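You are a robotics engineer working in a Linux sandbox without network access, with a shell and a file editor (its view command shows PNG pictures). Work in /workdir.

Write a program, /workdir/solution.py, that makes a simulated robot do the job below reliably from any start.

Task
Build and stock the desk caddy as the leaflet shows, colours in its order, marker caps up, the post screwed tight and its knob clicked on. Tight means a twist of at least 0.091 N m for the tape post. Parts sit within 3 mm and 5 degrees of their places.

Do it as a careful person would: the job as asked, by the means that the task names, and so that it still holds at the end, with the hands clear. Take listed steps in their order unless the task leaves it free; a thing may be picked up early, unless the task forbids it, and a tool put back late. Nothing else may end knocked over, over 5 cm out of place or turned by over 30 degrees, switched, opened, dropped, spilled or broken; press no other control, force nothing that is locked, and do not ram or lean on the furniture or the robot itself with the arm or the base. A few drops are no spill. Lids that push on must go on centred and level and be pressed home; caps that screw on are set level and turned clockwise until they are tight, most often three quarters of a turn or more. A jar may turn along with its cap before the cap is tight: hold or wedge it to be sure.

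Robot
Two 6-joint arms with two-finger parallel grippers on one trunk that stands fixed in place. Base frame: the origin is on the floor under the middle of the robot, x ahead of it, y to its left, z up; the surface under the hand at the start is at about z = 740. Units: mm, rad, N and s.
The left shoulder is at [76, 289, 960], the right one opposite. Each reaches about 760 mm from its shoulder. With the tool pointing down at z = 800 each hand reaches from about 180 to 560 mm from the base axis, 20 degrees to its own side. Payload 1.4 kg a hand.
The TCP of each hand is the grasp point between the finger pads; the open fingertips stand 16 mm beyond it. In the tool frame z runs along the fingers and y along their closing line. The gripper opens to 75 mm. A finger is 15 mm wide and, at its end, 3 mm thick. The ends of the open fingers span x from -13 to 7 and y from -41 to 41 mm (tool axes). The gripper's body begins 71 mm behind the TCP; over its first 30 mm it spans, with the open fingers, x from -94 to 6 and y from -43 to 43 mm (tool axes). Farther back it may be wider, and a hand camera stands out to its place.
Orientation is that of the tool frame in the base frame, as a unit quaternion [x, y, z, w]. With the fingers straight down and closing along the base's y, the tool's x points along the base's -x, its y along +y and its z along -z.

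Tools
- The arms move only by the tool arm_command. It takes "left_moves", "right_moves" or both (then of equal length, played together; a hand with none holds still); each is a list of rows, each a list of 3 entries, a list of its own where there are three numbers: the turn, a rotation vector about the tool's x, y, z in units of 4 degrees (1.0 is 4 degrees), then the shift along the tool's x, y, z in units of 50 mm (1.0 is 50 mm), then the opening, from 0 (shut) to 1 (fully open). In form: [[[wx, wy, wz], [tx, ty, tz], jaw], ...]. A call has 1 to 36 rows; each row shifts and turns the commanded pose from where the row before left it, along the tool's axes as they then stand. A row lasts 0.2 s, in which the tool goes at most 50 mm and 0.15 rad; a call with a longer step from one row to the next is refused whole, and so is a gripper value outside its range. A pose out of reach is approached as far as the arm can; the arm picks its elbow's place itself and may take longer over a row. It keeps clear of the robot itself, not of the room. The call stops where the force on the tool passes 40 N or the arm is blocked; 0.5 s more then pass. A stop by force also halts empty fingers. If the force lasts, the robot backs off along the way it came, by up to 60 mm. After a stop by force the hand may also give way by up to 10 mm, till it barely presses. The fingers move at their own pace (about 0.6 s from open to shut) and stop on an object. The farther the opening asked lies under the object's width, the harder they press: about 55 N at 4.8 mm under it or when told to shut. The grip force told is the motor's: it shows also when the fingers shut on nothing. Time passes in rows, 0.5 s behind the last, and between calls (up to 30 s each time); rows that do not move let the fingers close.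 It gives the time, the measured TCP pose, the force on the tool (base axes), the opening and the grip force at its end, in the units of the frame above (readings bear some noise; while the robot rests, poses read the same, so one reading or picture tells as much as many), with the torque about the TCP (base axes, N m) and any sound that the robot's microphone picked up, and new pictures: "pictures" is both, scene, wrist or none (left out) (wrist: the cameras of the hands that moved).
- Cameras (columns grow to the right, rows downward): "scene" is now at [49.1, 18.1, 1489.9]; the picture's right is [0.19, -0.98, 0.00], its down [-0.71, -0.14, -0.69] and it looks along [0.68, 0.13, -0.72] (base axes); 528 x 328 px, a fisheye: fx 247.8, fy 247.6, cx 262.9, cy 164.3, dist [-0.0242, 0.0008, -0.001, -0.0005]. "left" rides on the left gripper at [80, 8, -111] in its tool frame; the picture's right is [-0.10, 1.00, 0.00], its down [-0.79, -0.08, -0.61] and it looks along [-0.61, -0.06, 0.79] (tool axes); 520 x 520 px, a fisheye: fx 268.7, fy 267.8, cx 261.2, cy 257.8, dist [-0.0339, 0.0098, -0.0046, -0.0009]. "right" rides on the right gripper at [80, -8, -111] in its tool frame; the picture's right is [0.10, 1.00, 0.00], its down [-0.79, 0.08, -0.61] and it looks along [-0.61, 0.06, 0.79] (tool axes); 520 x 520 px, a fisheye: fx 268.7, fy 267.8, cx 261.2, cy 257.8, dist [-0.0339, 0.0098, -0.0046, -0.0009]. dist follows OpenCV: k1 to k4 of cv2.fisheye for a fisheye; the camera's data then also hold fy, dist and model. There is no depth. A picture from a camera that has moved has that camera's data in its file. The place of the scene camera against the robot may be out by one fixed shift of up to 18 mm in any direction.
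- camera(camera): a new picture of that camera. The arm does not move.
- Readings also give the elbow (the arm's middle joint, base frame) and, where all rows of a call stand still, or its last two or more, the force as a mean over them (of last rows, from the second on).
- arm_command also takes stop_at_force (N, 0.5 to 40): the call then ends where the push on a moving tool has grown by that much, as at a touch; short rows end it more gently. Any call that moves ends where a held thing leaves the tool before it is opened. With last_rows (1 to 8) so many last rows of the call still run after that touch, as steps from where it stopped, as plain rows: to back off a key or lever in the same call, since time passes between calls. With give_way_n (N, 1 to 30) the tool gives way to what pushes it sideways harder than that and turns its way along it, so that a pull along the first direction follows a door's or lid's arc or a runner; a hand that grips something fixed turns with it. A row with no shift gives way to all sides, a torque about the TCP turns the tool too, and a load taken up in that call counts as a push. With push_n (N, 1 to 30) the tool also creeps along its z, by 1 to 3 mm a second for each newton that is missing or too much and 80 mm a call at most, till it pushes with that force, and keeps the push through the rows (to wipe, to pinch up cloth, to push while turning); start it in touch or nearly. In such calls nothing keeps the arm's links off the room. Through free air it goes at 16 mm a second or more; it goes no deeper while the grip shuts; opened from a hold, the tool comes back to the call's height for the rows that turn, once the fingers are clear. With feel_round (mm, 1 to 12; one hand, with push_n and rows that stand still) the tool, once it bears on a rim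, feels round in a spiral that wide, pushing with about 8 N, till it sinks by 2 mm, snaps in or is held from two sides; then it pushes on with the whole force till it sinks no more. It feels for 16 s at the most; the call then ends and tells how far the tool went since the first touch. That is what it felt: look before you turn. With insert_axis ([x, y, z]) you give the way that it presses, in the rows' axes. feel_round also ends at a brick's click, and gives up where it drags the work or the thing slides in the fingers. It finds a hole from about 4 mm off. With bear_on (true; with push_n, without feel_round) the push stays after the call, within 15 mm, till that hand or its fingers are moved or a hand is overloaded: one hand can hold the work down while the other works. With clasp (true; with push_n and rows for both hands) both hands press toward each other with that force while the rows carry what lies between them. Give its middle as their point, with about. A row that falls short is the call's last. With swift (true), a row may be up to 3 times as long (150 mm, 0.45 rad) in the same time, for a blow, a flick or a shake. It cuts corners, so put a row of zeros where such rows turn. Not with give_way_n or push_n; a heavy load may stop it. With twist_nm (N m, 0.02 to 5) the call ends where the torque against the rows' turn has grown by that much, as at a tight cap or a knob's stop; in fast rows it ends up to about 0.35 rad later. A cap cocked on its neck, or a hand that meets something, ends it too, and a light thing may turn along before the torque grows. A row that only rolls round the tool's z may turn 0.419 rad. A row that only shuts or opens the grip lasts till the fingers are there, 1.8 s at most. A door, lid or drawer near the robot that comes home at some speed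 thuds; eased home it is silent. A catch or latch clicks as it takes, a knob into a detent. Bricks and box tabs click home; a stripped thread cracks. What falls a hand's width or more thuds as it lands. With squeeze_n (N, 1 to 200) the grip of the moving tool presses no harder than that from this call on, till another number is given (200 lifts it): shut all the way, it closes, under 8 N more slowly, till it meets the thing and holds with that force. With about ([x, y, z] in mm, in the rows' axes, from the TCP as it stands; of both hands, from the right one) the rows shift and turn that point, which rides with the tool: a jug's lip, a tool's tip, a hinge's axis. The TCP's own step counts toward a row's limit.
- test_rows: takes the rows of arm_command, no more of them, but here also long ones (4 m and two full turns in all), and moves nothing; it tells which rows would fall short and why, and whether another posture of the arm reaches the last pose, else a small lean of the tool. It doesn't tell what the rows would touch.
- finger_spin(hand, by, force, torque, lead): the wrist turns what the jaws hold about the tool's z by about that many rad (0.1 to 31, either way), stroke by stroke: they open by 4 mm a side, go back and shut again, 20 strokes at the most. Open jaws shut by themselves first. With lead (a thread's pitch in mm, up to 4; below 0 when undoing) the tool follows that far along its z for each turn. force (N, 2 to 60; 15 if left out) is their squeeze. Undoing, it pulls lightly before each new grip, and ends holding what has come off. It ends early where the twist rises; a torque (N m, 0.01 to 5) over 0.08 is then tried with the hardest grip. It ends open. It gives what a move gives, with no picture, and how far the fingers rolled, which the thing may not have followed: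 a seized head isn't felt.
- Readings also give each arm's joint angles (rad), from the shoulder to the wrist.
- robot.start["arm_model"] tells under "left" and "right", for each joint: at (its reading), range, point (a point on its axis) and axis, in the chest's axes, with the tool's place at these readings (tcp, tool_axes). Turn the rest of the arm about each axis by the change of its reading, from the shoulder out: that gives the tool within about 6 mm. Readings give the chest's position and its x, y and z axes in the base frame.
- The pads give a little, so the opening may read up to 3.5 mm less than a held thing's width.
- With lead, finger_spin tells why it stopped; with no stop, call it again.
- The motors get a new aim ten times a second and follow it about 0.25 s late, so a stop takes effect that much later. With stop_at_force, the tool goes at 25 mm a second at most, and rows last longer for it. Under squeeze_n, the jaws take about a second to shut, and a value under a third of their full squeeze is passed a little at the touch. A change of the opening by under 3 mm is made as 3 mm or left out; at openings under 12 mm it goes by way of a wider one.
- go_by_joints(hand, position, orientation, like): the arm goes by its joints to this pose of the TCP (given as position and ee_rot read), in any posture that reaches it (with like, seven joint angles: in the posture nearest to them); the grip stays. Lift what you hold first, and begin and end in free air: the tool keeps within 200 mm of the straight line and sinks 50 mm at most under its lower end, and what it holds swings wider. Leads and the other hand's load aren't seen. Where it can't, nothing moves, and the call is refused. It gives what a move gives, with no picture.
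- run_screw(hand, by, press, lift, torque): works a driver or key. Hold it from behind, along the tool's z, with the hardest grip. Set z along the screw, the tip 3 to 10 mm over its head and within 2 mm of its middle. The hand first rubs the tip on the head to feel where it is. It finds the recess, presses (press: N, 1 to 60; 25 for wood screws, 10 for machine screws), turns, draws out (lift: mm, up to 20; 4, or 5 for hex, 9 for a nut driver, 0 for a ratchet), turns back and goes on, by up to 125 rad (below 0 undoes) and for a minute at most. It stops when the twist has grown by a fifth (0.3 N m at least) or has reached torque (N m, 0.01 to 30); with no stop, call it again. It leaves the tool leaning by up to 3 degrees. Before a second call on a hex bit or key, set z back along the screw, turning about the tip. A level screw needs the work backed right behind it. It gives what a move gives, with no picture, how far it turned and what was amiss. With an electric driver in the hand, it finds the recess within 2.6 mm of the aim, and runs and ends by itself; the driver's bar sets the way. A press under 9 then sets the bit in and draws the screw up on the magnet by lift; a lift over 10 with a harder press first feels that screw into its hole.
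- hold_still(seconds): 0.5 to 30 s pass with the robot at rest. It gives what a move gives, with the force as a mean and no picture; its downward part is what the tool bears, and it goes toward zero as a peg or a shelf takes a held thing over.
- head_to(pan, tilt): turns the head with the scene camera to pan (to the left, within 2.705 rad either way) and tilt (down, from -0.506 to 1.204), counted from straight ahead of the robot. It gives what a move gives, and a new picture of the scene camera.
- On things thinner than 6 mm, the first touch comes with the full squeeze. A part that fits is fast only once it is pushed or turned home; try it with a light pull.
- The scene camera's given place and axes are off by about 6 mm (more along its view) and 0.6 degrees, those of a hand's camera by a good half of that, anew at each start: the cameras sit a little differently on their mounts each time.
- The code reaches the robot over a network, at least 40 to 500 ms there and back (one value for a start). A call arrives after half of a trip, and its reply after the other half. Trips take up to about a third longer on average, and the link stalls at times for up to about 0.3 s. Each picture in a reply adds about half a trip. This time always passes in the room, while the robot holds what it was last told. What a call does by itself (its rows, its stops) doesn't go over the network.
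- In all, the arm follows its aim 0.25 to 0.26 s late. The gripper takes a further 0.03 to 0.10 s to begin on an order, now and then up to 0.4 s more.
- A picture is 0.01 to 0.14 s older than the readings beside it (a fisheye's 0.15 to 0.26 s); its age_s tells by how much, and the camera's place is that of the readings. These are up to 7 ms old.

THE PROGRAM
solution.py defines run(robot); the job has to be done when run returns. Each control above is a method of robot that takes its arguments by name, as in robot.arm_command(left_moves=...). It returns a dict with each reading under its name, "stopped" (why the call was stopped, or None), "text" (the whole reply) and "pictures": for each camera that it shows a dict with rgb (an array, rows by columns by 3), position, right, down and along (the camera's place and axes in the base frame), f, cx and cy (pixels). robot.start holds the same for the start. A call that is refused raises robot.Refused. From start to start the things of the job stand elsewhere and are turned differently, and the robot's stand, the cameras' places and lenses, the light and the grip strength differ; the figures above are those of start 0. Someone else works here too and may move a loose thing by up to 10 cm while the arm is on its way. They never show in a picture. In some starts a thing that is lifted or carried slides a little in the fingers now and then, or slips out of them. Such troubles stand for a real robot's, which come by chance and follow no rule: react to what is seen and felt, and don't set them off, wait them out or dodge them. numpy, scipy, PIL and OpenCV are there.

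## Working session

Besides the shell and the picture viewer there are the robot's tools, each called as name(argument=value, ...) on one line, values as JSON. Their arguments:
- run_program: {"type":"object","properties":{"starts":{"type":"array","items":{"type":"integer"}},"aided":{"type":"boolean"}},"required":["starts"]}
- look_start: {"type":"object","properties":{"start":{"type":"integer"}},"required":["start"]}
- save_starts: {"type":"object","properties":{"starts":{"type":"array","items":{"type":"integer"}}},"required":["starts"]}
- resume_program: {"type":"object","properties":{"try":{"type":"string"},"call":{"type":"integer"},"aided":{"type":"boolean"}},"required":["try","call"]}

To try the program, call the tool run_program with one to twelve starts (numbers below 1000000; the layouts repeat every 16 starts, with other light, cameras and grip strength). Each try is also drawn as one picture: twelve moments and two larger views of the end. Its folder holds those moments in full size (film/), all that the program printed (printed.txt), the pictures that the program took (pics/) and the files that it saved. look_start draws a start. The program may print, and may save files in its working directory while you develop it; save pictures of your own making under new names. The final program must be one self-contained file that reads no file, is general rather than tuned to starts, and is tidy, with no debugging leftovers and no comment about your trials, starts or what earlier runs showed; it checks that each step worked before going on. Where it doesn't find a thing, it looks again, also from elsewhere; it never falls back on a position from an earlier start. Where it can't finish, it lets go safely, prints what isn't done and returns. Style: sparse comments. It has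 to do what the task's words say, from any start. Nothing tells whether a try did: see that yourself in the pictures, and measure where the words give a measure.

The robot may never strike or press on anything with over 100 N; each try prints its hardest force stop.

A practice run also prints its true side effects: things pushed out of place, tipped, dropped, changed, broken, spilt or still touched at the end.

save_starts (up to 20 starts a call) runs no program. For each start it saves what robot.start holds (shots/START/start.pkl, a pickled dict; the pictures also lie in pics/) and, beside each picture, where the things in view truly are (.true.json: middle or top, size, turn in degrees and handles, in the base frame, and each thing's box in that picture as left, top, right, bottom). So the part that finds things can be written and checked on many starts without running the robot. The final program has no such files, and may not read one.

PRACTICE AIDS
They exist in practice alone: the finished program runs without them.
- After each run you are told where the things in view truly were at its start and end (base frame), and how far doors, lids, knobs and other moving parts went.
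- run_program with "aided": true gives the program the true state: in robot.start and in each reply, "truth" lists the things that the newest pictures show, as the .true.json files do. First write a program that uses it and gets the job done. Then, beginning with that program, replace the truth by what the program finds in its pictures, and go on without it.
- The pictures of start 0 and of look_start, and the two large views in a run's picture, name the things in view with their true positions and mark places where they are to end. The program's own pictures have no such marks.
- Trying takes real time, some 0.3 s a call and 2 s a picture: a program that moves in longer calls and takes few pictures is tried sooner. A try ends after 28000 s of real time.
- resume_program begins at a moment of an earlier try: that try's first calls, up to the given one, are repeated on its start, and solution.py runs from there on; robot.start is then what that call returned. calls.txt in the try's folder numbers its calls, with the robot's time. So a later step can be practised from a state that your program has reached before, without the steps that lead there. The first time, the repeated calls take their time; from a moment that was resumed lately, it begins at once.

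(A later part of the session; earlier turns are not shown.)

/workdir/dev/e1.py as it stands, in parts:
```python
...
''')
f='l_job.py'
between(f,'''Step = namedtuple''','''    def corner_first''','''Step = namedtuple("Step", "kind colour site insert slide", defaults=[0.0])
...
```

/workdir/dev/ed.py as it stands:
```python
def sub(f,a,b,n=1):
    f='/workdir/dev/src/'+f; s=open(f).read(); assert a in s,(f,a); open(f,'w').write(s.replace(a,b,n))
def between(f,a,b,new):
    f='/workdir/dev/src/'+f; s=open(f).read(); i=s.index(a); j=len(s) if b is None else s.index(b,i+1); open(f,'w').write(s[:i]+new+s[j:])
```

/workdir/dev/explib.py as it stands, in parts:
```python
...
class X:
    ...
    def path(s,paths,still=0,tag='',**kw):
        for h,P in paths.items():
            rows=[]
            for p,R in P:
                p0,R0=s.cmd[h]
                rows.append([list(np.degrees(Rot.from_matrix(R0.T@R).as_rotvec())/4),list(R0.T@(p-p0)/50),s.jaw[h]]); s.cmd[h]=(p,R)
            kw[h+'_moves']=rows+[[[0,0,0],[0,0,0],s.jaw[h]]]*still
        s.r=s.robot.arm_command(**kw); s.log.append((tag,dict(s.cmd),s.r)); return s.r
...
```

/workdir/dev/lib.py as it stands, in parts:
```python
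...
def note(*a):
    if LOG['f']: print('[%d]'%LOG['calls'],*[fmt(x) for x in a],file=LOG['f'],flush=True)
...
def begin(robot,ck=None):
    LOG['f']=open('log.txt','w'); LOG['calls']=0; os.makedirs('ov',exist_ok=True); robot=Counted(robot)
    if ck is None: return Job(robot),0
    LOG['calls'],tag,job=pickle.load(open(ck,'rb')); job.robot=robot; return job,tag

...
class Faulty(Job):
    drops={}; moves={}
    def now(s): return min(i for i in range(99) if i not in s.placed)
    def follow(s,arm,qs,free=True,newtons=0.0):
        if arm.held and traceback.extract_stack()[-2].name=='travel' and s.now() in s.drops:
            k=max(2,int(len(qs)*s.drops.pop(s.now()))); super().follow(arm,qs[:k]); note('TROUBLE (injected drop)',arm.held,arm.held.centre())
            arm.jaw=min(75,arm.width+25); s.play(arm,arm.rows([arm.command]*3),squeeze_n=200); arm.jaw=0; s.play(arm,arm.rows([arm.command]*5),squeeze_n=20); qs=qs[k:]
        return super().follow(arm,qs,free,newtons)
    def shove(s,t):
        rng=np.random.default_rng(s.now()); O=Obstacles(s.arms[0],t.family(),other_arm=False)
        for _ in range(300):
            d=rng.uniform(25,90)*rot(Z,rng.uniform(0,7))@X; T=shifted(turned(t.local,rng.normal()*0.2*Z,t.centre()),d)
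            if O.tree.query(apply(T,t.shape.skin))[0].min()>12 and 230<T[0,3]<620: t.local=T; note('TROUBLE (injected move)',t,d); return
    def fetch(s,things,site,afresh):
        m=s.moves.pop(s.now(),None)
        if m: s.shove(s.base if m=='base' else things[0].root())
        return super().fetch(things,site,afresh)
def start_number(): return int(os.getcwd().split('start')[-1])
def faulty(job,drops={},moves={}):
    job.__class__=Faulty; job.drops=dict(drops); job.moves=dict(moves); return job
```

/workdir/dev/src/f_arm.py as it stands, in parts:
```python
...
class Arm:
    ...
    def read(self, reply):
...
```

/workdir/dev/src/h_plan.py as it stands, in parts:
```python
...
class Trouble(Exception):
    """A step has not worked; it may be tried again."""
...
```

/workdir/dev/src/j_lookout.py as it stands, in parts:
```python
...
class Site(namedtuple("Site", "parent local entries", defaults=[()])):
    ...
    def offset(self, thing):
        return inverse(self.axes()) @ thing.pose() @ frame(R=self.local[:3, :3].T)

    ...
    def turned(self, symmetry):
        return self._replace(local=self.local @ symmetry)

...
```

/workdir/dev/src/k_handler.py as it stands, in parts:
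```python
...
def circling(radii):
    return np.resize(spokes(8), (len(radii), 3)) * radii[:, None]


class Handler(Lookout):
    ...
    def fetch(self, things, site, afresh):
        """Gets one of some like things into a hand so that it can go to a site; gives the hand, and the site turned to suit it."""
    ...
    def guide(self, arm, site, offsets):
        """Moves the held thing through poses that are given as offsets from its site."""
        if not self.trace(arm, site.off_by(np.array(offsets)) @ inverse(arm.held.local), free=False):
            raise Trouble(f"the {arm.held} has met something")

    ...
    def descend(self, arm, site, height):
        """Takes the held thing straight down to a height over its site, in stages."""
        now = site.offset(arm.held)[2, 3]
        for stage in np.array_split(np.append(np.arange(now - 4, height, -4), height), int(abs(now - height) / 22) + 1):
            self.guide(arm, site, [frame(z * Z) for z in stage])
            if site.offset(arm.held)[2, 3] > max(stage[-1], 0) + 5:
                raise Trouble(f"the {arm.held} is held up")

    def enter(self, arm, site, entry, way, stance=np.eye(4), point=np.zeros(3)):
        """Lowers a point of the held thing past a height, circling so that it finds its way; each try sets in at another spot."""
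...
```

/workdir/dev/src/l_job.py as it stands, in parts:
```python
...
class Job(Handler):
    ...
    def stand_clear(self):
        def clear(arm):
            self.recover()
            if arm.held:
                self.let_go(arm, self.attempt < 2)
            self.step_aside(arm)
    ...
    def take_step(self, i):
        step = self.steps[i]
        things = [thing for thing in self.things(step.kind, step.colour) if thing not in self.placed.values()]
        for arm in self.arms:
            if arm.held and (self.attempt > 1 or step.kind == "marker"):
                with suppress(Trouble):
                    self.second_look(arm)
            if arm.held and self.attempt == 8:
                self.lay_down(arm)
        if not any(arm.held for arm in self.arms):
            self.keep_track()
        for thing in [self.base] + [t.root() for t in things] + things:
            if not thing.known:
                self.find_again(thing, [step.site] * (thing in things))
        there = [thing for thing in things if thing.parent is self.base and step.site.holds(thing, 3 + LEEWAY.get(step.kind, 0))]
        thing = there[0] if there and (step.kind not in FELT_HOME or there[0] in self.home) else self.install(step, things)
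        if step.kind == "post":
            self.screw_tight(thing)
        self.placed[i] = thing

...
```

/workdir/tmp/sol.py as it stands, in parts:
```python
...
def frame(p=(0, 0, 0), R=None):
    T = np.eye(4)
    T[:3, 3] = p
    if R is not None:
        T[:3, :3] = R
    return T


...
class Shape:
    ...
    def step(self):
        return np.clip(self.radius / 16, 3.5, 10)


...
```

```bash
cd /workdir/dev; cat > _e.py <<'E'
from ed import *
sub('l_job.py','''            if arm.held and (self.attempt > 1 or step.kind == "marker"):
''','''            if arm.held:
''')
E
python _e.py; for s in 83 85 86 91; do grep -h -B6 "roll is held\|roll does not\|memo is held" ../runs/040_start$s/log.txt | grep -v "sight base\|approach" | cut -c1-130; echo; done;  N=5 python mk.py "roll" 35 36 37 38 40;  N=5 python mk.py "knob" 37 38 40;  N=5 python mk.py "memo" 35 36 37 38 40
```

```text
[673]   ready (-1.1 0.5 1.2 0.2 0.4 0.0)
[674]   entry 20.20 (-1.7 2.8 20.3) (-0.7 -0.7 5.4)
[675]   entry 20.20 (0.0 0.1 15.3) (-5.5 -4.8 2.1)
[676]   down (0.4 -0.7 4.2 -0.1 0.2 0.1) force (0.9 1.8 4.9)
[677]   seen (-0.2 -1.9 4.4 -5.3 0.3 0.1) force (1.5 2.3 4.3)
[677] TROUBLE the white roll does not sit right

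[545]   ready (-0.6 -0.5 -1.5 0.0 0.1 0.2)
[546]   entry 50.20 (-0.3 0.3 42.5) (-0.4 0.4 1.5)
[549]   down (-0.5 -0.2 2.8 -0.2 0.2 0.1) force (0.8 -1.4 3.7)
[550]   seen (-2.2 0.3 3.2 -0.3 5.2 0.0) force (1.1 -0.7 4.8)
[550] TROUBLE the orange roll does not sit right

[497]   ready (0.7 -0.4 1.1 -0.2 -0.1 0.1)
[498]   entry 50.20 (-2.5 3.9 47.0) (-3.4 -1.4 3.7)
[499]   entry 50.20 (-2.6 3.8 46.7) (-6.8 -5.2 0.0)
[500]   entry 50.20 (-0.9 0.3 41.4) (-12.5 -7.5 -0.8)
[501] TROUBLE the purple roll is held up
--
[553]   ready (-0.0 1.1 1.1 0.1 0.2 -0.1)
[554]   entry 50.20 (-1.2 3.7 47.0) (-1.0 -0.7 3.4)
[555]   entry 50.20 (-0.4 1.6 42.3) (-4.5 -2.7 0.1)
[556] TROUBLE the orange roll is held up

[611]   ready (-0.0 -0.3 -0.6 -0.0 0.1 0.2)
[612]   entry 35.20 (-0.1 1.3 27.2) (-10.6 -2.2 -0.9)
[614]   down (-0.4 1.1 2.4 0.3 0.1 -0.1) force (-2.0 0.1 3.5)
[615]   seen (-0.8 0.5 2.8 0.5 -0.2 -0.1) force (-1.6 -0.4 2.8)
[619]   sight black roll <e0.91 c0.67 s0.67 n95>
[619]   released (-0.5 0.5 2.9 0.1 -0.2 0.0)
[619] TROUBLE the black roll does not sit right
--
[723]   ready (-1.9 -1.0 -5.4 -0.0 0.6 0.2)
[724]   entry 65.80 (-1.8 -3.8 51.5) (-6.2 0.9 -0.3)
[725]   entry 50.80 (-1.5 -0.5 42.5) (-4.4 -0.4 -0.1)
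[727] TROUBLE the pink memo is held up
--
[741]   entry 65.80 (3.0 0.8 64.8) (-1.3 0.3 3.1)
[742]   entry 65.80 (2.2 2.5 65.5) (-10.8 1.2 1.4)
[743]   entry 65.80 (2.6 2.2 65.0) (-0.7 0.3 1.5)
[744]   entry 65.80 (3.6 2.5 65.1) (-8.1 0.2 1.5)
[745]   entry 65.80 (-1.2 0.3 56.0) (-7.9 0.7 -0.3)
[746]   entry 50.80 (-1.6 1.0 41.3) (-9.0 0.1 -0.7)
[748] TROUBLE the pink memo is held up

-60 -35 17 entries [9 5 3] troubles 9
-35 -15 37 entries [ 3 22  4  6  1  0  1] troubles 7
-15 15 81 entries [ 5 69  2  4  0  1] troubles 6
15 35 4 entries [0 3 1] troubles 2
037_start40 705 -40.0 18.9 False 0 ['was stopped on its way'] 
037_start40 709 -40.0 18.9 False 0 ['was stopped on its way'] 
037_start40 713 -40.0 18.9 False 0 ['was stopped on its way'] 
037_start40 717 -40.0 18.9 False 0 ['was stopped on its way'] 
037_start40 721 -40.0 18.9 False 0 ['was stopped on its way'] 
037_start40 725 -40.0 18.9 False 0 ['was stopped on its way'] 
037_start40 729 -40.0 18.9 False 0 ['was stopped on its way'] 
037_start40 733 -40.0 18.9 False 0 ['was stopped on its way'] 
037_start40 737 -40.0 18.9 False 0 ['was stopped on its way'] 
037_start46 475 -0.0 18.5 False 0 ['oll (434.2 -8.2 895.3)', 'lipped out of the hand', ' is nowhere to be seen', ' is nowhere to be seen', ' is nowhere to be seen', ' is nowhere to be seen', ' is nowhere to be seen', ' is nowhere to be seen', ' is nowhere to be seen', ' is nowhere to be seen'] 
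038_start50 583 -0.0 18.5 False 0 ['ll is not where it was'] 
038_start54 562 -20.0 20.1 False 0 ['ll is not where it was'] 
038_start54 647 -20.0 20.1 False 6 [' white roll is held up'] -0.3 -1.8 2.4 -0.6 -0.2 0.1
038_start55 598 -0.0 18.5 False 0 ['ll is not where it was'] 
038_start56 510 -0.0 18.5 False 0 ['ll is not where it was'] 
038_start56 609 30.0 17.6 False 1 ['way for the right hand'] 0.8 0.6 1.7 1.1 -0.2 0.1
038_start63 544 10.0 18.4 False 0 ['ll (383.3 -93.8 880.7)', 'lipped out of the hand'] 
040_start83 657 -30.0 19.6 False 3 ['oll does not sit right'] -0.1 -0.6 1.7 -1.4 0.1 -0.0
040_start85 530 20.0 18.1 False 2 ['oll does not sit right'] -2.7 -0.3 4.1 0.0 4.9 0.3
040_start86 481 -20.0 20.1 False 4 ['purple roll is held up'] 
040_start86 517 -20.0 20.1 False 0 ['ll is not where it was'] 
040_start86 537 -20.0 20.1 False 2 ['orange roll is held up'] 
040_start89 507 -30.0 19.6 False 0 ['ll is not where it was'] 
040_start91 595 10.0 18.4 False 1 ['oll does not sit right'] -0.8 0.5 2.8 0.5 -0.2 -0.1
-60 -35 3 entries [0 0 0 1 0 0 1 0 0 0 0 0 0 0 0 0 0 0 0 0 0 0 0 0 0 0 0 0 0 0 0 0 0 0 0 0 0
 0 0 0 0 0 1] troubles 1
-35 -15 5 entries [0 1 1 0 1 0 1 0 0 0 0 1] troubles 0
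-15 15 10 entries [0 8 1 1] troubles 0
15 35 2 entries [1 1] troubles 1
038_start54 685 20.0 18.1 False 0 ['b (407.6 -229.0 917.9)', 'lipped out of the hand'] 
038_start54 715 -160.0 0.4 False 8 [] 
038_start59 601 -45.0 18.4 False 42 ['he knob does not go in', 'he knob does not go in', 'he knob does not go in'] 
040_start75 618 -45.0 16.9 False 6 [] 
040_start83 693 -30.0 18.1 False 6 [] 
040_start86 643 -20.0 18.6 False 11 [] 
-60 -35 11 entries [ 0  0 11] troubles 0
-35 -15 20 entries [ 0  0 19  0  1] troubles 1
-15 15 25 entries [ 4  0 18  1  2] troubles 4
15 35 2 entries [0 0 2] troubles 0
35 60 1 entries [0 0 0 0 0 0 0 0 0 0 0 0 0 1] troubles 1
035_start10 687 -0.0 75.0 False 0 ['mo is not where it was', 'was stopped on its way', 'was stopped on its way', 'was stopped on its way', 'was stopped on its way', 'was stopped on its way', 'was stopped on its way', 'was stopped on its way'] 
038_start52 731 -20.0 74.6 False 4 ['e pink memo is held up'] 0.2 0.2 1.0 0.1 0.1 0.2
038_start62 678 -0.0 75.0 False 0 ['mo (363.7 218.9 941.8)', 'lipped out of the hand'] 
040_start74 653 -0.0 75.0 False 0 ['mo is not where it was', 'was stopped on its way', 'was stopped on its way', 'was stopped on its way', 'was stopped on its way', 'was stopped on its way', 'was stopped on its way', 'was stopped on its way', 'was stopped on its way'] 
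040_start90 658 -0.0 75.0 False 0 ['mo is not where it was', 'was stopped on its way', 'was stopped on its way'] 
040_start91 707 40.0 73.4 False 13 ['e pink memo is held up', 'e pink memo is held up'] 
```

```bash
cd /workdir/dev; export OMP_NUM_THREADS=1; cat > _e.py <<'E'
from ed import *
between('k_handler.py','    def descend(','    def enter(','''    def descend(self, arm, site, height):
        """Takes the held thing straight down to a height over its site, in stages, and wiggles it where it sticks."""
        now = site.offset(arm.held)[2, 3]
        for stage in np.array_split(np.append(np.arange(now - 4, height, -4), height), int(abs(now - height) / 22) + 1):
            wiggles = [circling(radius * np.sin(np.linspace(0.3, np.pi, 17))) + stage[-1] * Z for radius in (1.2, 2)]
            for offsets in [np.outer(stage, Z), *wiggles]:
                self.guide(arm, site, [frame(offset) for offset in offsets])
                note("  stage", stage[-1], site.offset(arm.held)[:3, 3], arm.force)  #D
                if site.offset(arm.held)[2, 3] < max(stage[-1], 0) + 5:
                    break
            else:
                raise Trouble(f"the {arm.held} is held up")

''')
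E
python _e.py; python - <<'E'
s=open('lib.py').read()
s=s.replace('''        return super().fetch(things,site,afresh)
''','''        arm,site=super().fetch(things,site,afresh)
        k=s.twists.pop(s.now(),None)
        if k: arm.held.local=turned(arm.held.local,k*DEG*Y,PAD); note('TROUBLE (injected pivot)',k)
        return arm,site
''').replace("drops={}; moves={}\n","drops={}; moves={}; twists={}\n").replace("def faulty(job,drops={},moves={}):\n    job.__class__=Faulty;","def faulty(job,drops={},moves={},twists={}):\n    job.__class__=Faulty; job.twists=dict(twists);")
open('lib.py','w').write(s)
E
cat harness.sh; cat > ../solution.py <<'E'
import sys; sys.path.insert(0,'/workdir/dev')
from lib import *
FAULTS={92:({},{},{15:14,16:-12,17:22}),93:({},{},{0:6,6:-10,15:-18,17:10}),94:({},{},{1:-5,3:12,7:15,13:10,16:-9}),95:({},{},{8:10,12:-10,15:9,16:-22})}
def run(robot):
    job,first=begin(robot); faulty(job,*FAULTS.get(start_number(),({},{}))).run()
E
python dry.py 10 11
```

```text
cat > /workdir/solution.py <<EOT
import sys; sys.path.insert(0,'/workdir/dev')
from lib import *
def run(robot):
    job,first=begin(robot${1:+,'$1'}); job.run()
EOT
10 31s loL1.0/19 loL0.9/29 poR2.2/90* meR0.9/10
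11 13s loR1.0/50 plL0.9/19
```

run_program(starts=[92,93,94,95,106,107,99,103,96,97,98,100])

```text
start 92: the program ran to its end; ended at 1558 s after 835 calls; force stops 0; side effects: none; picture: runs/041_start92/film.png
truly, at the start (base frame, mm): caddy base middle [467.0, 129.0, 753.0], turned -99.0 degrees; long caddy wall middle [297.0, 164.0, 772.0], turned -90.0 degrees; long caddy wall middle [339.0, 164.0, 772.0], turned -90.0 degrees; caddy cross wall middle [574.0, 472.0, 777.0], turned -27.0 degrees; caddy cross wall middle [556.0, 438.0, 777.0], turned -27.0 degrees; caddy cross wall middle [539.0, 404.0, 777.0], turned -27.0 degrees; caddy cross wall middle [522.0, 370.0, 777.0], turned -27.0 degrees; marker plate middle [315.0, 489.0, 748.0], turned 155.0 degrees; red felt marker middle [512.0, -199.0, 805.0], turned -96.0 degrees; blue felt marker middle [521.0, -108.0, 805.0], turned -96.0 degrees; green felt marker middle [517.0, -153.0, 805.0], turned -96.0 degrees; yellow memo block middle [346.0, 336.0, 779.0], turned 64.0 degrees; pink memo block middle [422.0, 421.0, 779.0], turned 11.0 degrees; purple tape roll middle [330.0, -302.0, 747.0], turned 13.0 degrees; orange tape roll middle [319.0, -94.0, 747.0], turned -61.0 degrees; black tape roll middle [428.0, -182.0, 747.0], turned 136.0 degrees
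truly, at the end (base frame, mm): caddy base middle [466.0, 126.0, 753.0], turned -100.0 degrees; long caddy wall middle [448.0, 167.0, 775.0], turned -100.0 degrees; long caddy wall middle [497.0, 159.0, 775.0], turned -100.0 degrees; caddy cross wall middle [459.0, 82.0, 787.0], turned -10.0 degrees; caddy cross wall middle [477.0, 187.0, 787.0], turned -10.0 degrees; caddy cross wall middle [482.0, 215.0, 787.0], turned -10.0 degrees; caddy cross wall middle [487.0, 243.0, 787.0], turned -10.0 degrees; marker plate middle [468.0, 135.0, 806.0], turned 80.0 degrees; red felt marker middle [474.0, 166.0, 815.0], turned -114.0 degrees; blue felt marker middle [468.0, 136.0, 816.0], turned -106.0 degrees; green felt marker middle [463.0, 104.0, 815.0], turned -100.0 degrees; yellow memo block middle [484.0, 228.0, 793.0], turned 80.0 degrees; pink memo block middle [479.0, 199.0, 793.0], turned 80.0 degrees; orange tape roll middle [448.0, 22.0, 776.0], turned -132.0 degrees; black tape roll middle [448.0, 22.0, 791.0], turned -21.0 degrees; white tape roll middle [448.0, 21.0, 806.0], turned 133.0 degrees
The caddy is built and stocked.

start 93: the program ran to its end; ended at 1512 s after 849 calls; force stops 0; side effects: none; picture: runs/041_start93/film.png
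truly, at the start (base frame, mm): caddy base middle [470.0, -36.0, 753.0], turned -95.0 degrees; long caddy wall middle [311.0, 0.0, 772.0], turned -105.0 degrees; long caddy wall middle [351.0, -11.0, 772.0], turned -105.0 degrees; caddy cross wall middle [506.0, 322.0, 777.0], turned -20.0 degrees; caddy cross wall middle [493.0, 286.0, 777.0], turned -20.0 degrees; caddy cross wall middle [480.0, 250.0, 777.0], turned -20.0 degrees; caddy cross wall middle [467.0, 215.0, 777.0], turned -20.0 degrees; marker plate middle [304.0, 196.0, 748.0], turned 120.0 degrees; red felt marker middle [500.0, -315.0, 805.0], turned -84.0 degrees; blue felt marker middle [491.0, -223.0, 805.0], turned -84.0 degrees; green felt marker middle [496.0, -269.0, 805.0], turned -84.0 degrees; yellow memo block middle [327.0, 391.0, 779.0], turned 177.0 degrees; pink memo block middle [471.0, 137.0, 779.0], turned 93.0 degrees; purple tape roll middle [435.0, -416.0, 747.0], turned 69.0 degrees; orange tape roll middle [346.0, -177.0, 747.0], turned 179.0 degrees; black tape roll middle [275.0, -279.0, 747.0], turned 70.0 degrees
truly, at the end (base frame, mm): caddy base middle [469.0, -36.0, 753.0], turned -96.0 degrees; long caddy wall middle [448.0, 4.0, 775.0], turned -96.0 degrees; long caddy wall middle [498.0, -2.0, 775.0], turned -96.0 degrees; caddy cross wall middle [482.0, 82.0, 787.0], turned -6.0 degrees; caddy cross wall middle [479.0, 53.0, 787.0], turned -6.0 degrees; caddy cross wall middle [476.0, 25.0, 787.0], turned -6.0 degrees; caddy cross wall middle [465.0, -80.0, 787.0], turned -6.0 degrees; marker plate middle [470.0, -27.0, 806.0], turned 83.0 degrees; red felt marker middle [475.0, 4.0, 816.0], turned 10.0 degrees; blue felt marker middle [471.0, -27.0, 816.0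], turned -20.0 degrees; green felt marker middle [467.0, -59.0, 815.0], turned -20.0 degrees; yellow memo block middle [480.0, 67.0, 793.0], turned 84.0 degrees; pink memo block middle [478.0, 39.0, 793.0], turned 84.0 degrees; purple tape roll middle [459.0, -142.0, 761.0], turned 79.0 degrees; orange tape roll middle [458.0, -141.0, 776.0], turned 99.0 degrees; black tape roll middle [459.0, -141.0, 791.0], turned 34.0 degrees
The caddy is built and stocked.

start 94: the program ran to its end; ended at 1811 s after 807 calls; force stops 0; side effects: none; picture: runs/041_start94/film.png
truly, at the start (base frame, mm): caddy base middle [465.0, 97.0, 753.0], turned -101.0 degrees; long caddy wall middle [298.0, 74.0, 772.0], turned -85.0 degrees; long caddy wall middle [340.0, 77.0, 772.0], turned -85.0 degrees; caddy cross wall middle [520.0, 412.0, 777.0], turned -38.0 degrees; caddy cross wall middle [496.0, 382.0, 777.0], turned -38.0 degrees; caddy cross wall middle [473.0, 352.0, 777.0], turned -38.0 degrees; caddy cross wall middle [449.0, 322.0, 777.0], turned -38.0 degrees; marker plate middle [329.0, 405.0, 748.0], turned -171.0 degrees; red felt marker middle [496.0, -200.0, 805.0], turned -101.0 degrees; blue felt marker middle [513.0, -110.0, 805.0], turned -101.0 degrees; green felt marker middle [504.0, -155.0, 805.0], turned -101.0 degrees; yellow memo block middle [339.0, 230.0, 779.0], turned 161.0 degrees; pink memo block middle [255.0, 282.0, 779.0], turned 170.0 degrees; purple tape roll middle [345.0, -190.0, 747.0], turned 10.0 degrees; orange tape roll middle [413.0, -198.0, 747.0], turned -175.0 degrees; black tape roll middle [397.0, -118.0, 747.0], turned 152.0 degrees
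truly, at the end (base frame, mm): caddy base middle [465.0, 96.0, 753.0], turned -102.0 degrees; long caddy wall middle [448.0, 138.0, 775.0], turned -101.0 degrees; long caddy wall middle [498.0, 128.0, 776.0], turned -101.0 degrees; caddy cross wall middle [478.0, 156.0, 787.0], turned -11.0 degrees; caddy cross wall middle [489.0, 212.0, 787.0], turned -11.0 degrees; caddy cross wall middle [483.0, 184.0, 787.0], turned -11.0 degrees; caddy cross wall middle [457.0, 52.0, 787.0], turned -11.0 degrees; marker plate middle [469.0, 105.0, 806.0], turned 79.0 degrees; red felt marker middle [475.0, 135.0, 816.0], turned -116.0 degrees; blue felt marker middle [469.0, 105.0, 815.0], turned -146.0 degrees; green felt marker middle [463.0, 74.0, 815.0], turned -131.0 degrees; yellow memo block middle [485.0, 199.0, 793.0], turned 79.0 degrees; pink memo block middle [479.0, 170.0, 793.0], turned 78.0 degrees; purple tape roll middle [444.0, -9.0, 761.0], turned -44.0 degrees; black tape roll middle [444.0, -8.0, 791.0], turned -24.0 degrees; white tape roll middle [445.0, -8.0, 806.0], turned -163.0 degrees
The caddy is built and stocked.

start 95: the program ran to its end; ended at 1806 s after 796 calls; force stops 0; side effects: none; picture: runs/041_start95/film.png
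truly, at the start (base frame, mm): caddy base middle [424.0, 68.0, 753.0], turned -87.0 degrees; long caddy wall middle [244.0, 157.0, 772.0], turned -91.0 degrees; long caddy wall middle [286.0, 157.0, 772.0], turned -91.0 degrees; caddy cross wall middle [439.0, 368.0, 777.0], turned -9.0 degrees; caddy cross wall middle [433.0, 331.0, 777.0], turned -9.0 degrees; caddy cross wall middle [427.0, 293.0, 777.0], turned -9.0 degrees; caddy cross wall middle [421.0, 255.0, 777.0], turned -9.0 degrees; marker plate middle [307.0, 376.0, 748.0], turned 88.0 degrees; red felt marker middle [439.0, -235.0, 805.0], turned -86.0 degrees; blue felt marker middle [433.0, -143.0, 805.0], turned -86.0 degrees; green felt marker middle [436.0, -189.0, 805.0], turned -86.0 degrees; yellow memo block middle [217.0, 304.0, 779.0], turned 131.0 degrees; pink memo block middle [534.0, 297.0, 779.0], turned -103.0 degrees; purple tape roll middle [233.0, -322.0, 747.0], turned -95.0 degrees; orange tape roll middle [214.0, -194.0, 747.0], turned -89.0 degrees; black tape roll middle [361.0, -171.0, 747.0], turned 171.0 degrees
truly, at the end (base frame, mm): caddy base middle [427.0, 68.0, 753.0], turned -86.0 degrees; long caddy wall middle [399.0, 103.0, 775.0], turned -86.0 degrees; caddy cross wall middle [430.0, 24.0, 787.0], turned 4.0 degrees; caddy cross wall middle [422.0, 129.0, 787.0], turned 4.0 degrees; caddy cross wall middle [420.0, 158.0, 787.0], turned 4.0 degrees; caddy cross wall middle [418.0, 187.0, 787.0], turned 4.0 degrees; marker plate middle [426.0, 76.0, 806.0], turned -85.0 degrees; red felt marker middle [424.0, 108.0, 816.0], turned -160.0 degrees; blue felt marker middle [427.0, 76.0, 816.0], turned -146.0 degrees; green felt marker middle [429.0, 44.0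, 816.0], turned 95.0 degrees; yellow memo block middle [418.0, 172.0, 793.0], turned 94.0 degrees; pink memo block middle [421.0, 143.0, 793.0], turned 94.0 degrees; purple tape roll middle [435.0, -38.0, 761.0], turned 150.0 degrees; orange tape roll middle [434.0, -38.0, 776.0], turned -85.0 degrees; black tape roll middle [435.0, -38.0, 791.0], turned -168.0 degrees; white tape roll middle [435.0, -37.0, 806.0], turned -105.0 degrees
The caddy is built and stocked.

start 106: the program ran to its end; ended at 1936 s after 864 calls; force stops 0; side effects: none; picture: runs/041_start106/film.png
truly, at the start (base frame, mm): caddy base middle [437.0, 44.0, 753.0], turned 84.0 degrees; long caddy wall middle [268.0, 89.0, 772.0], turned -97.0 degrees; long caddy wall middle [310.0, 83.0, 772.0], turned -97.0 degrees; caddy cross wall middle [461.0, 385.0, 777.0], turned 4.0 degrees; caddy cross wall middle [464.0, 347.0, 777.0], turned 4.0 degrees; caddy cross wall middle [466.0, 309.0, 777.0], turned 4.0 degrees; caddy cross wall middle [468.0, 271.0, 777.0], turned 4.0 degrees; marker plate middle [254.0, 288.0, 748.0], turned 47.0 degrees; red felt marker middle [426.0, -322.0, 805.0], turned -90.0 degrees; blue felt marker middle [425.0, -230.0, 805.0], turned -90.0 degrees; green felt marker middle [426.0, -276.0, 805.0], turned -90.0 degrees; yellow memo block middle [191.0, 102.0, 779.0], turned 175.0 degrees; pink memo block middle [295.0, 414.0, 779.0], turned -31.0 degrees; purple tape roll middle [341.0, -228.0, 747.0], turned 69.0 degrees; orange tape roll middle [328.0, -92.0, 747.0], turned 122.0 degrees; black tape roll middle [509.0, -352.0, 747.0], turned 114.0 degrees
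truly, at the end (base frame, mm): caddy base middle [431.0, 49.0, 753.0], turned 84.0 degrees; long caddy wall middle [402.0, 15.0, 775.0], turned 83.0 degrees; long caddy wall middle [452.0, 9.0, 775.0], turned 83.0 degrees; caddy cross wall middle [436.0, 93.0, 787.0], turned -7.0 degrees; caddy cross wall middle [424.0, -12.0, 787.0], turned -7.0 degrees; caddy cross wall middle [421.0, -40.0, 787.0], turned -6.0 degrees; caddy cross wall middle [417.0, -69.0, 787.0], turned -6.0 degrees; marker plate middle [431.0, 41.0, 806.0], turned -97.0 degrees; red felt marker middle [427.0, 9.0, 815.0], turned -126.0 degrees; blue felt marker middle [431.0, 41.0, 815.0], turned -36.0 degrees; green felt marker middle [435.0, 72.0, 816.0], turned -111.0 degrees; yellow memo block middle [419.0, -55.0, 793.0], turned -96.0 degrees; pink memo block middle [422.0, -26.0, 793.0], turned -96.0 degrees; purple tape roll middle [442.0, 154.0, 761.0], turned 33.0 degrees; orange tape roll middle [444.0, 154.0, 776.0], turned -77.0 degrees; black tape roll middle [443.0, 155.0, 791.0], turned 81.0 degrees
The caddy is built and stocked.

start 107: the program ran to its end; ended at 1446 s after 803 calls; force stops 0; side effects: none; picture: runs/041_start107/film.png
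truly, at the start (base frame, mm): caddy base middle [534.0, -22.0, 753.0], turned -93.0 degrees; long caddy wall middle [359.0, 13.0, 772.0], turned -100.0 degrees; long caddy wall middle [400.0, 5.0, 772.0], turned -100.0 degrees; caddy cross wall middle [581.0, 320.0, 777.0], turned -9.0 degrees; caddy cross wall middle [575.0, 283.0, 777.0], turned -9.0 degrees; caddy cross wall middle [569.0, 245.0, 777.0], turned -9.0 degrees; caddy cross wall middle [563.0, 207.0, 777.0], turned -9.0 degrees; marker plate middle [413.0, 336.0, 748.0], turned -29.0 degrees; red felt marker middle [544.0, -382.0, 805.0], turned -88.0 degrees; blue felt marker middle [541.0, -290.0, 805.0], turned -88.0 degrees; green felt marker middle [543.0, -336.0, 805.0], turned -88.0 degrees; yellow memo block middle [361.0, 223.0, 779.0], turned 83.0 degrees; pink memo block middle [301.0, 333.0, 779.0], turned 121.0 degrees; purple tape roll middle [462.0, -374.0, 747.0], turned -65.0 degrees; orange tape roll middle [315.0, -313.0, 747.0], turned 59.0 degrees; black tape roll middle [320.0, -436.0, 747.0], turned 131.0 degrees
truly, at the end (base frame, mm): caddy base middle [533.0, -19.0, 753.0], turned -94.0 degrees; long caddy wall middle [561.0, 17.0, 775.0], turned -94.0 degrees; long caddy wall middle [511.0, 20.0, 775.0], turned -94.0 degrees; caddy cross wall middle [531.0, -64.0, 787.0], turned -4.0 degrees; caddy cross wall middle [537.0, 42.0, 787.0], turned -4.0 degrees; caddy cross wall middle [539.0, 70.0, 787.0], turned -4.0 degrees; caddy cross wall middle [541.0, 100.0, 787.0], turned -4.0 degrees; marker plate middle [535.0, -11.0, 806.0], turned -94.0 degrees; red felt marker middle [536.0, 22.0, 815.0], turned 41.0 degrees; blue felt marker middle [535.0, -10.0, 815.0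], turned -18.0 degrees; green felt marker middle [533.0, -42.0, 816.0], turned -18.0 degrees; yellow memo block middle [539.0, 84.0, 793.0], turned 86.0 degrees; pink memo block middle [537.0, 55.0, 793.0], turned 86.0 degrees; purple tape roll middle [526.0, -126.0, 761.0], turned -24.0 degrees; orange tape roll middle [527.0, -125.0, 776.0], turned -21.0 degrees; black tape roll middle [527.0, -125.0, 791.0], turned 51.0 degrees
The caddy is built and stocked.

start 99: the program ran to its end; ended at 2306 s after 872 calls; force stops 0; side effects: none; picture: runs/041_start99/film.png
truly, at the start (base frame, mm): caddy base middle [529.0, 76.0, 753.0], turned -104.0 degrees; long caddy wall middle [336.0, 41.0, 772.0], turned -72.0 degrees; long caddy wall middle [376.0, 54.0, 772.0], turned -72.0 degrees; caddy cross wall middle [494.0, 394.0, 777.0], turned 7.0 degrees; caddy cross wall middle [498.0, 357.0, 777.0], turned 7.0 degrees; caddy cross wall middle [503.0, 319.0, 777.0], turned 7.0 degrees; caddy cross wall middle [507.0, 281.0, 777.0], turned 7.0 degrees; marker plate middle [375.0, 381.0, 748.0], turned -77.0 degrees; red felt marker middle [558.0, -209.0, 805.0], turned -93.0 degrees; blue felt marker middle [563.0, -117.0, 805.0], turned -93.0 degrees; green felt marker middle [561.0, -163.0, 805.0], turned -93.0 degrees; yellow memo block middle [542.0, 464.0, 779.0], turned 6.0 degrees; pink memo block middle [390.0, 278.0, 779.0], turned -154.0 degrees; purple tape roll middle [476.0, -136.0, 747.0], turned 105.0 degrees; orange tape roll middle [379.0, -117.0, 747.0], turned 34.0 degrees; black tape roll middle [544.0, -336.0, 747.0], turned -42.0 degrees
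truly, at the end (base frame, mm): caddy base middle [534.0, 79.0, 753.0], turned -103.0 degrees; long caddy wall middle [518.0, 121.0, 775.0], turned -103.0 degrees; long caddy wall middle [567.0, 110.0, 775.0], turned -103.0 degrees; caddy cross wall middle [524.0, 37.0, 787.0], turned -13.0 degrees; caddy cross wall middle [548.0, 139.0, 787.0], turned -13.0 degrees; caddy cross wall middle [555.0, 167.0, 787.0], turned -13.0 degrees; caddy cross wall middle [561.0, 195.0, 787.0], turned -13.0 degrees; marker plate middle [537.0, 87.0, 806.0], turned -103.0 degrees; red felt marker middle [558.0, -209.0, 805.0], turned -93.0 degrees; blue felt marker middle [563.0, -117.0, 805.0], turned -93.0 degrees; green felt marker middle [561.0, -163.0, 805.0], turned -93.0 degrees; yellow memo block middle [559.0, 180.0, 793.0], turned -103.0 degrees; pink memo block middle [390.0, 278.0, 779.0], turned -154.0 degrees; purple tape roll middle [510.0, -24.0, 761.0], turned 136.0 degrees; orange tape roll middle [510.0, -24.0, 776.0], turned 65.0 degrees; black tape roll middle [511.0, -23.0, 791.0], turned -9.0 degrees
Giving up: no hand can bring the pink memo
Not done: pink memo, red marker, blue marker, green marker

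start 103: the program ran to its end; ended at 1857 s after 961 calls; force stops 0; side effects: none; picture: runs/041_start103/film.png
truly, at the start (base frame, mm): caddy base middle [544.0, -81.0, 753.0], turned -87.0 degrees; long caddy wall middle [367.0, 44.0, 772.0], turned -98.0 degrees; long caddy wall middle [409.0, 38.0, 772.0], turned -98.0 degrees; caddy cross wall middle [549.0, 266.0, 777.0], turned -3.0 degrees; caddy cross wall middle [547.0, 228.0, 777.0], turned -3.0 degrees; caddy cross wall middle [545.0, 190.0, 777.0], turned -3.0 degrees; caddy cross wall middle [544.0, 152.0, 777.0], turned -3.0 degrees; marker plate middle [647.0, 325.0, 748.0], turned 90.0 degrees; red felt marker middle [551.0, -367.0, 805.0], turned -78.0 degrees; blue felt marker middle [532.0, -277.0, 805.0], turned -78.0 degrees; green felt marker middle [542.0, -322.0, 805.0], turned -78.0 degrees; yellow memo block middle [455.0, 193.0, 779.0], turned 136.0 degrees; pink memo block middle [305.0, 233.0, 779.0], turned -168.0 degrees; purple tape roll middle [313.0, -372.0, 747.0], turned 59.0 degrees; orange tape roll middle [426.0, -177.0, 747.0], turned -135.0 degrees; black tape roll middle [355.0, -293.0, 747.0], turned 63.0 degrees
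truly, at the end (base frame, mm): caddy base middle [544.0, -75.0, 753.0], turned -90.0 degrees; long caddy wall middle [518.0, -37.0, 775.0], turned -90.0 degrees; long caddy wall middle [568.0, -37.0, 775.0], turned -90.0 degrees; caddy cross wall middle [543.0, 45.0, 787.0], turned 0.0 degrees; caddy cross wall middle [543.0, 15.0, 787.0], turned 0.0 degrees; caddy cross wall middle [543.0, -13.0, 787.0], turned 0.0 degrees; caddy cross wall middle [544.0, -119.0, 787.0], turned -180.0 degrees; marker plate middle [544.0, -65.0, 806.0], turned 90.0 degrees; red felt marker middle [544.0, -33.0, 815.0], turned 30.0 degrees; blue felt marker middle [544.0, -65.0, 815.0], turned -13.0 degrees; green felt marker middle [545.0, -97.0, 815.0], turned -14.0 degrees; yellow memo block middle [543.0, 29.0, 793.0], turned 90.0 degrees; pink memo block middle [542.0, 1.0, 793.0], turned 91.0 degrees; purple tape roll middle [544.0, -182.0, 761.0], turned -16.0 degrees; orange tape roll middle [545.0, -181.0, 776.0], turned -178.0 degrees; black tape roll middle [544.0, -181.0, 791.0], turned -175.0 degrees
The caddy is built and stocked.

start 96: the program ran to its end; ended at 1427 s after 795 calls; force stops 0; side effects: none; picture: runs/041_start96/film.png
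truly, at the start (base frame, mm): caddy base middle [405.0, -30.0, 753.0], turned -88.0 degrees; long caddy wall middle [249.0, -31.0, 772.0], turned -103.0 degrees; long caddy wall middle [290.0, -40.0, 772.0], turned -103.0 degrees; caddy cross wall middle [461.0, 276.0, 777.0], turned -4.0 degrees; caddy cross wall middle [459.0, 238.0, 777.0], turned -4.0 degrees; caddy cross wall middle [456.0, 200.0, 777.0], turned -4.0 degrees; caddy cross wall middle [454.0, 162.0, 777.0], turned -4.0 degrees; marker plate middle [402.0, 345.0, 748.0], turned 175.0 degrees; red felt marker middle [480.0, -366.0, 805.0], turned -90.0 degrees; blue felt marker middle [480.0, -274.0, 805.0], turned -90.0 degrees; green felt marker middle [480.0, -320.0, 805.0], turned -90.0 degrees; yellow memo block middle [327.0, -243.0, 779.0], turned 116.0 degrees; pink memo block middle [298.0, 149.0, 779.0], turned -121.0 degrees; purple tape roll middle [396.0, -462.0, 747.0], turned 147.0 degrees; orange tape roll middle [396.0, -242.0, 747.0], turned -128.0 degrees; black tape roll middle [314.0, -467.0, 747.0], turned 156.0 degrees
truly, at the end (base frame, mm): caddy base middle [404.0, -33.0, 753.0], turned -88.0 degrees; long caddy wall middle [377.0, 3.0, 775.0], turned -88.0 degrees; long caddy wall middle [428.0, 5.0, 775.0], turned -88.0 degrees; caddy cross wall middle [405.0, -77.0, 787.0], turned 2.0 degrees; caddy cross wall middle [402.0, 28.0, 787.0], turned 2.0 degrees; caddy cross wall middle [401.0, 57.0, 787.0], turned 1.0 degrees; caddy cross wall middle [400.0, 85.0, 787.0], turned 2.0 degrees; marker plate middle [404.0, -25.0, 806.0], turned 92.0 degrees; red felt marker middle [402.0, 7.0, 816.0], turned -28.0 degrees; blue felt marker middle [403.0, -25.0, 815.0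], turned 2.0 degrees; green felt marker middle [404.0, -58.0, 815.0], turned -28.0 degrees; yellow memo block middle [399.0, 70.0, 793.0], turned -89.0 degrees; pink memo block middle [401.0, 42.0, 793.0], turned 92.0 degrees; purple tape roll middle [406.0, -139.0, 761.0], turned 74.0 degrees; orange tape roll middle [407.0, -140.0, 776.0], turned 157.0 degrees; black tape roll middle [407.0, -139.0, 791.0], turned 116.0 degrees
The caddy is built and stocked.

start 97: the program ran to its end; ended at 1509 s after 778 calls; force stops 0; side effects: none; picture: runs/041_start97/film.png
truly, at the start (base frame, mm): caddy base middle [481.0, 1.0, 753.0], turned -80.0 degrees; long caddy wall middle [297.0, -19.0, 772.0], turned -94.0 degrees; long caddy wall middle [339.0, -22.0, 772.0], turned -94.0 degrees; caddy cross wall middle [566.0, 337.0, 777.0], turned -3.0 degrees; caddy cross wall middle [564.0, 299.0, 777.0], turned -3.0 degrees; caddy cross wall middle [562.0, 261.0, 777.0], turned -3.0 degrees; caddy cross wall middle [560.0, 224.0, 777.0], turned -3.0 degrees; marker plate middle [412.0, 301.0, 748.0], turned -134.0 degrees; red felt marker middle [580.0, -332.0, 805.0], turned -83.0 degrees; blue felt marker middle [569.0, -241.0, 805.0], turned -83.0 degrees; green felt marker middle [574.0, -287.0, 805.0], turned -83.0 degrees; yellow memo block middle [359.0, 166.0, 779.0], turned 26.0 degrees; pink memo block middle [533.0, 424.0, 779.0], turned -16.0 degrees; purple tape roll middle [317.0, -311.0, 747.0], turned 131.0 degrees; orange tape roll middle [372.0, -419.0, 747.0], turned 98.0 degrees; black tape roll middle [410.0, -351.0, 747.0], turned -91.0 degrees
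truly, at the end (base frame, mm): caddy base middle [477.0, -2.0, 753.0], turned -82.0 degrees; long caddy wall middle [447.0, 32.0, 776.0], turned -82.0 degrees; long caddy wall middle [496.0, 39.0, 775.0], turned -82.0 degrees; caddy cross wall middle [460.0, 116.0, 787.0], turned 8.0 degrees; caddy cross wall middle [464.0, 88.0, 787.0], turned 8.0 degrees; caddy cross wall middle [468.0, 59.0, 787.0], turned 8.0 degrees; caddy cross wall middle [483.0, -46.0, 787.0], turned 8.0 degrees; marker plate middle [475.0, 6.0, 806.0], turned 97.0 degrees; red felt marker middle [472.0, 38.0, 816.0], turned -7.0 degrees; blue felt marker middle [476.0, 6.0, 816.0], turned -7.0 degrees; green felt marker middle [479.0, -26.0, 816.0], turned -52.0 degrees; yellow memo block middle [463.0, 101.0, 793.0], turned -82.0 degrees; pink memo block middle [467.0, 73.0, 793.0], turned -82.0 degrees; purple tape roll middle [491.0, -107.0, 761.0], turned 48.0 degrees; orange tape roll middle [491.0, -107.0, 776.0], turned 15.0 degrees; black tape roll middle [492.0, -107.0, 791.0], turned -173.0 degrees
The caddy is built and stocked.

start 98: the program ran to its end; ended at 1705 s after 796 calls; force stops 0; side effects: none; picture: runs/041_start98/film.png
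truly, at the start (base frame, mm): caddy base middle [425.0, -135.0, 753.0], turned -87.0 degrees; long caddy wall middle [258.0, -142.0, 772.0], turned -106.0 degrees; long caddy wall middle [299.0, -154.0, 772.0], turned -106.0 degrees; caddy cross wall middle [443.0, 231.0, 777.0], turned -2.0 degrees; caddy cross wall middle [441.0, 193.0, 777.0], turned -2.0 degrees; caddy cross wall middle [439.0, 155.0, 777.0], turned -2.0 degrees; caddy cross wall middle [438.0, 117.0, 777.0], turned -2.0 degrees; marker plate middle [264.0, 151.0, 748.0], turned 106.0 degrees; red felt marker middle [438.0, -428.0, 805.0], turned -93.0 degrees; blue felt marker middle [443.0, -336.0, 805.0], turned -93.0 degrees; green felt marker middle [440.0, -382.0, 805.0], turned -93.0 degrees; yellow memo block middle [268.0, 318.0, 779.0], turned 156.0 degrees; pink memo block middle [536.0, 304.0, 779.0], turned 8.0 degrees; purple tape roll middle [210.0, -386.0, 747.0], turned -43.0 degrees; orange tape roll middle [281.0, -314.0, 747.0], turned 179.0 degrees; black tape roll middle [300.0, -515.0, 747.0], turned -139.0 degrees
truly, at the end (base frame, mm): caddy base middle [422.0, -138.0, 753.0], turned -89.0 degrees; long caddy wall middle [396.0, -100.0, 775.0], turned -89.0 degrees; long caddy wall middle [446.0, -99.0, 775.0], turned -89.0 degrees; caddy cross wall middle [423.0, -181.0, 787.0], turned -179.0 degrees; caddy cross wall middle [421.0, -76.0, 787.0], turned 1.0 degrees; caddy cross wall middle [420.0, -47.0, 787.0], turned 1.0 degrees; caddy cross wall middle [419.0, -18.0, 787.0], turned 1.0 degrees; marker plate middle [422.0, -129.0, 806.0], turned 91.0 degrees; red felt marker middle [421.0, -97.0, 816.0], turned 77.0 degrees; blue felt marker middle [422.0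, -129.0, 816.0], turned -89.0 degrees; green felt marker middle [423.0, -161.0, 815.0], turned 91.0 degrees; yellow memo block middle [420.0, -34.0, 793.0], turned 91.0 degrees; pink memo block middle [421.0, -61.0, 793.0], turned -88.0 degrees; purple tape roll middle [424.0, -243.0, 761.0], turned -56.0 degrees; orange tape roll middle [424.0, -243.0, 776.0], turned 145.0 degrees; black tape roll middle [425.0, -244.0, 791.0], turned -149.0 degrees
The caddy is built and stocked.

start 100: the program ran to its end; ended at 1430 s after 811 calls; force stops 0; side effects: none; picture: runs/041_start100/film.png
truly, at the start (base frame, mm): caddy base middle [473.0, 23.0, 753.0], turned -76.0 degrees; long caddy wall middle [305.0, 50.0, 772.0], turned -84.0 degrees; long caddy wall middle [346.0, 55.0, 772.0], turned -84.0 degrees; caddy cross wall middle [499.0, 388.0, 777.0], turned 4.0 degrees; caddy cross wall middle [502.0, 350.0, 777.0], turned 4.0 degrees; caddy cross wall middle [505.0, 312.0, 777.0], turned 4.0 degrees; caddy cross wall middle [507.0, 275.0, 777.0], turned 4.0 degrees; marker plate middle [329.0, 331.0, 748.0], turned -155.0 degrees; red felt marker middle [499.0, -262.0, 805.0], turned -97.0 degrees; blue felt marker middle [511.0, -171.0, 805.0], turned -97.0 degrees; green felt marker middle [505.0, -216.0, 805.0], turned -97.0 degrees; yellow memo block middle [600.0, 333.0, 779.0], turned 58.0 degrees; pink memo block middle [323.0, 201.0, 779.0], turned 88.0 degrees; purple tape roll middle [724.0, -217.0, 747.0], turned 99.0 degrees; orange tape roll middle [375.0, -244.0, 747.0], turned -53.0 degrees; black tape roll middle [275.0, -138.0, 747.0], turned -121.0 degrees
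truly, at the end (base frame, mm): caddy base middle [469.0, 21.0, 753.0], turned -80.0 degrees; long caddy wall middle [438.0, 53.0, 775.0], turned -80.0 degrees; long caddy wall middle [488.0, 62.0, 775.0], turned -80.0 degrees; caddy cross wall middle [477.0, -23.0, 787.0], turned 10.0 degrees; caddy cross wall middle [459.0, 81.0, 787.0], turned 10.0 degrees; caddy cross wall middle [454.0, 109.0, 787.0], turned 10.0 degrees; caddy cross wall middle [449.0, 138.0, 787.0], turned 10.0 degrees; marker plate middle [468.0, 30.0, 806.0], turned 100.0 degrees; red felt marker middle [463.0, 61.0, 815.0], turned -155.0 degrees; blue felt marker middle [468.0, 30.0, 815.0], turned -155.0 degrees; green felt marker middle [473.0, -2.0, 815.0], turned -155.0 degrees; yellow memo block middle [452.0, 124.0, 793.0], turned -80.0 degrees; pink memo block middle [456.0, 95.0, 793.0], turned 100.0 degrees; purple tape roll middle [487.0, -84.0, 761.0], turned 71.0 degrees; orange tape roll middle [487.0, -84.0, 776.0], turned 15.0 degrees; black tape roll middle [487.0, -84.0, 791.0], turned -29.0 degrees
The caddy is built and stocked.
```

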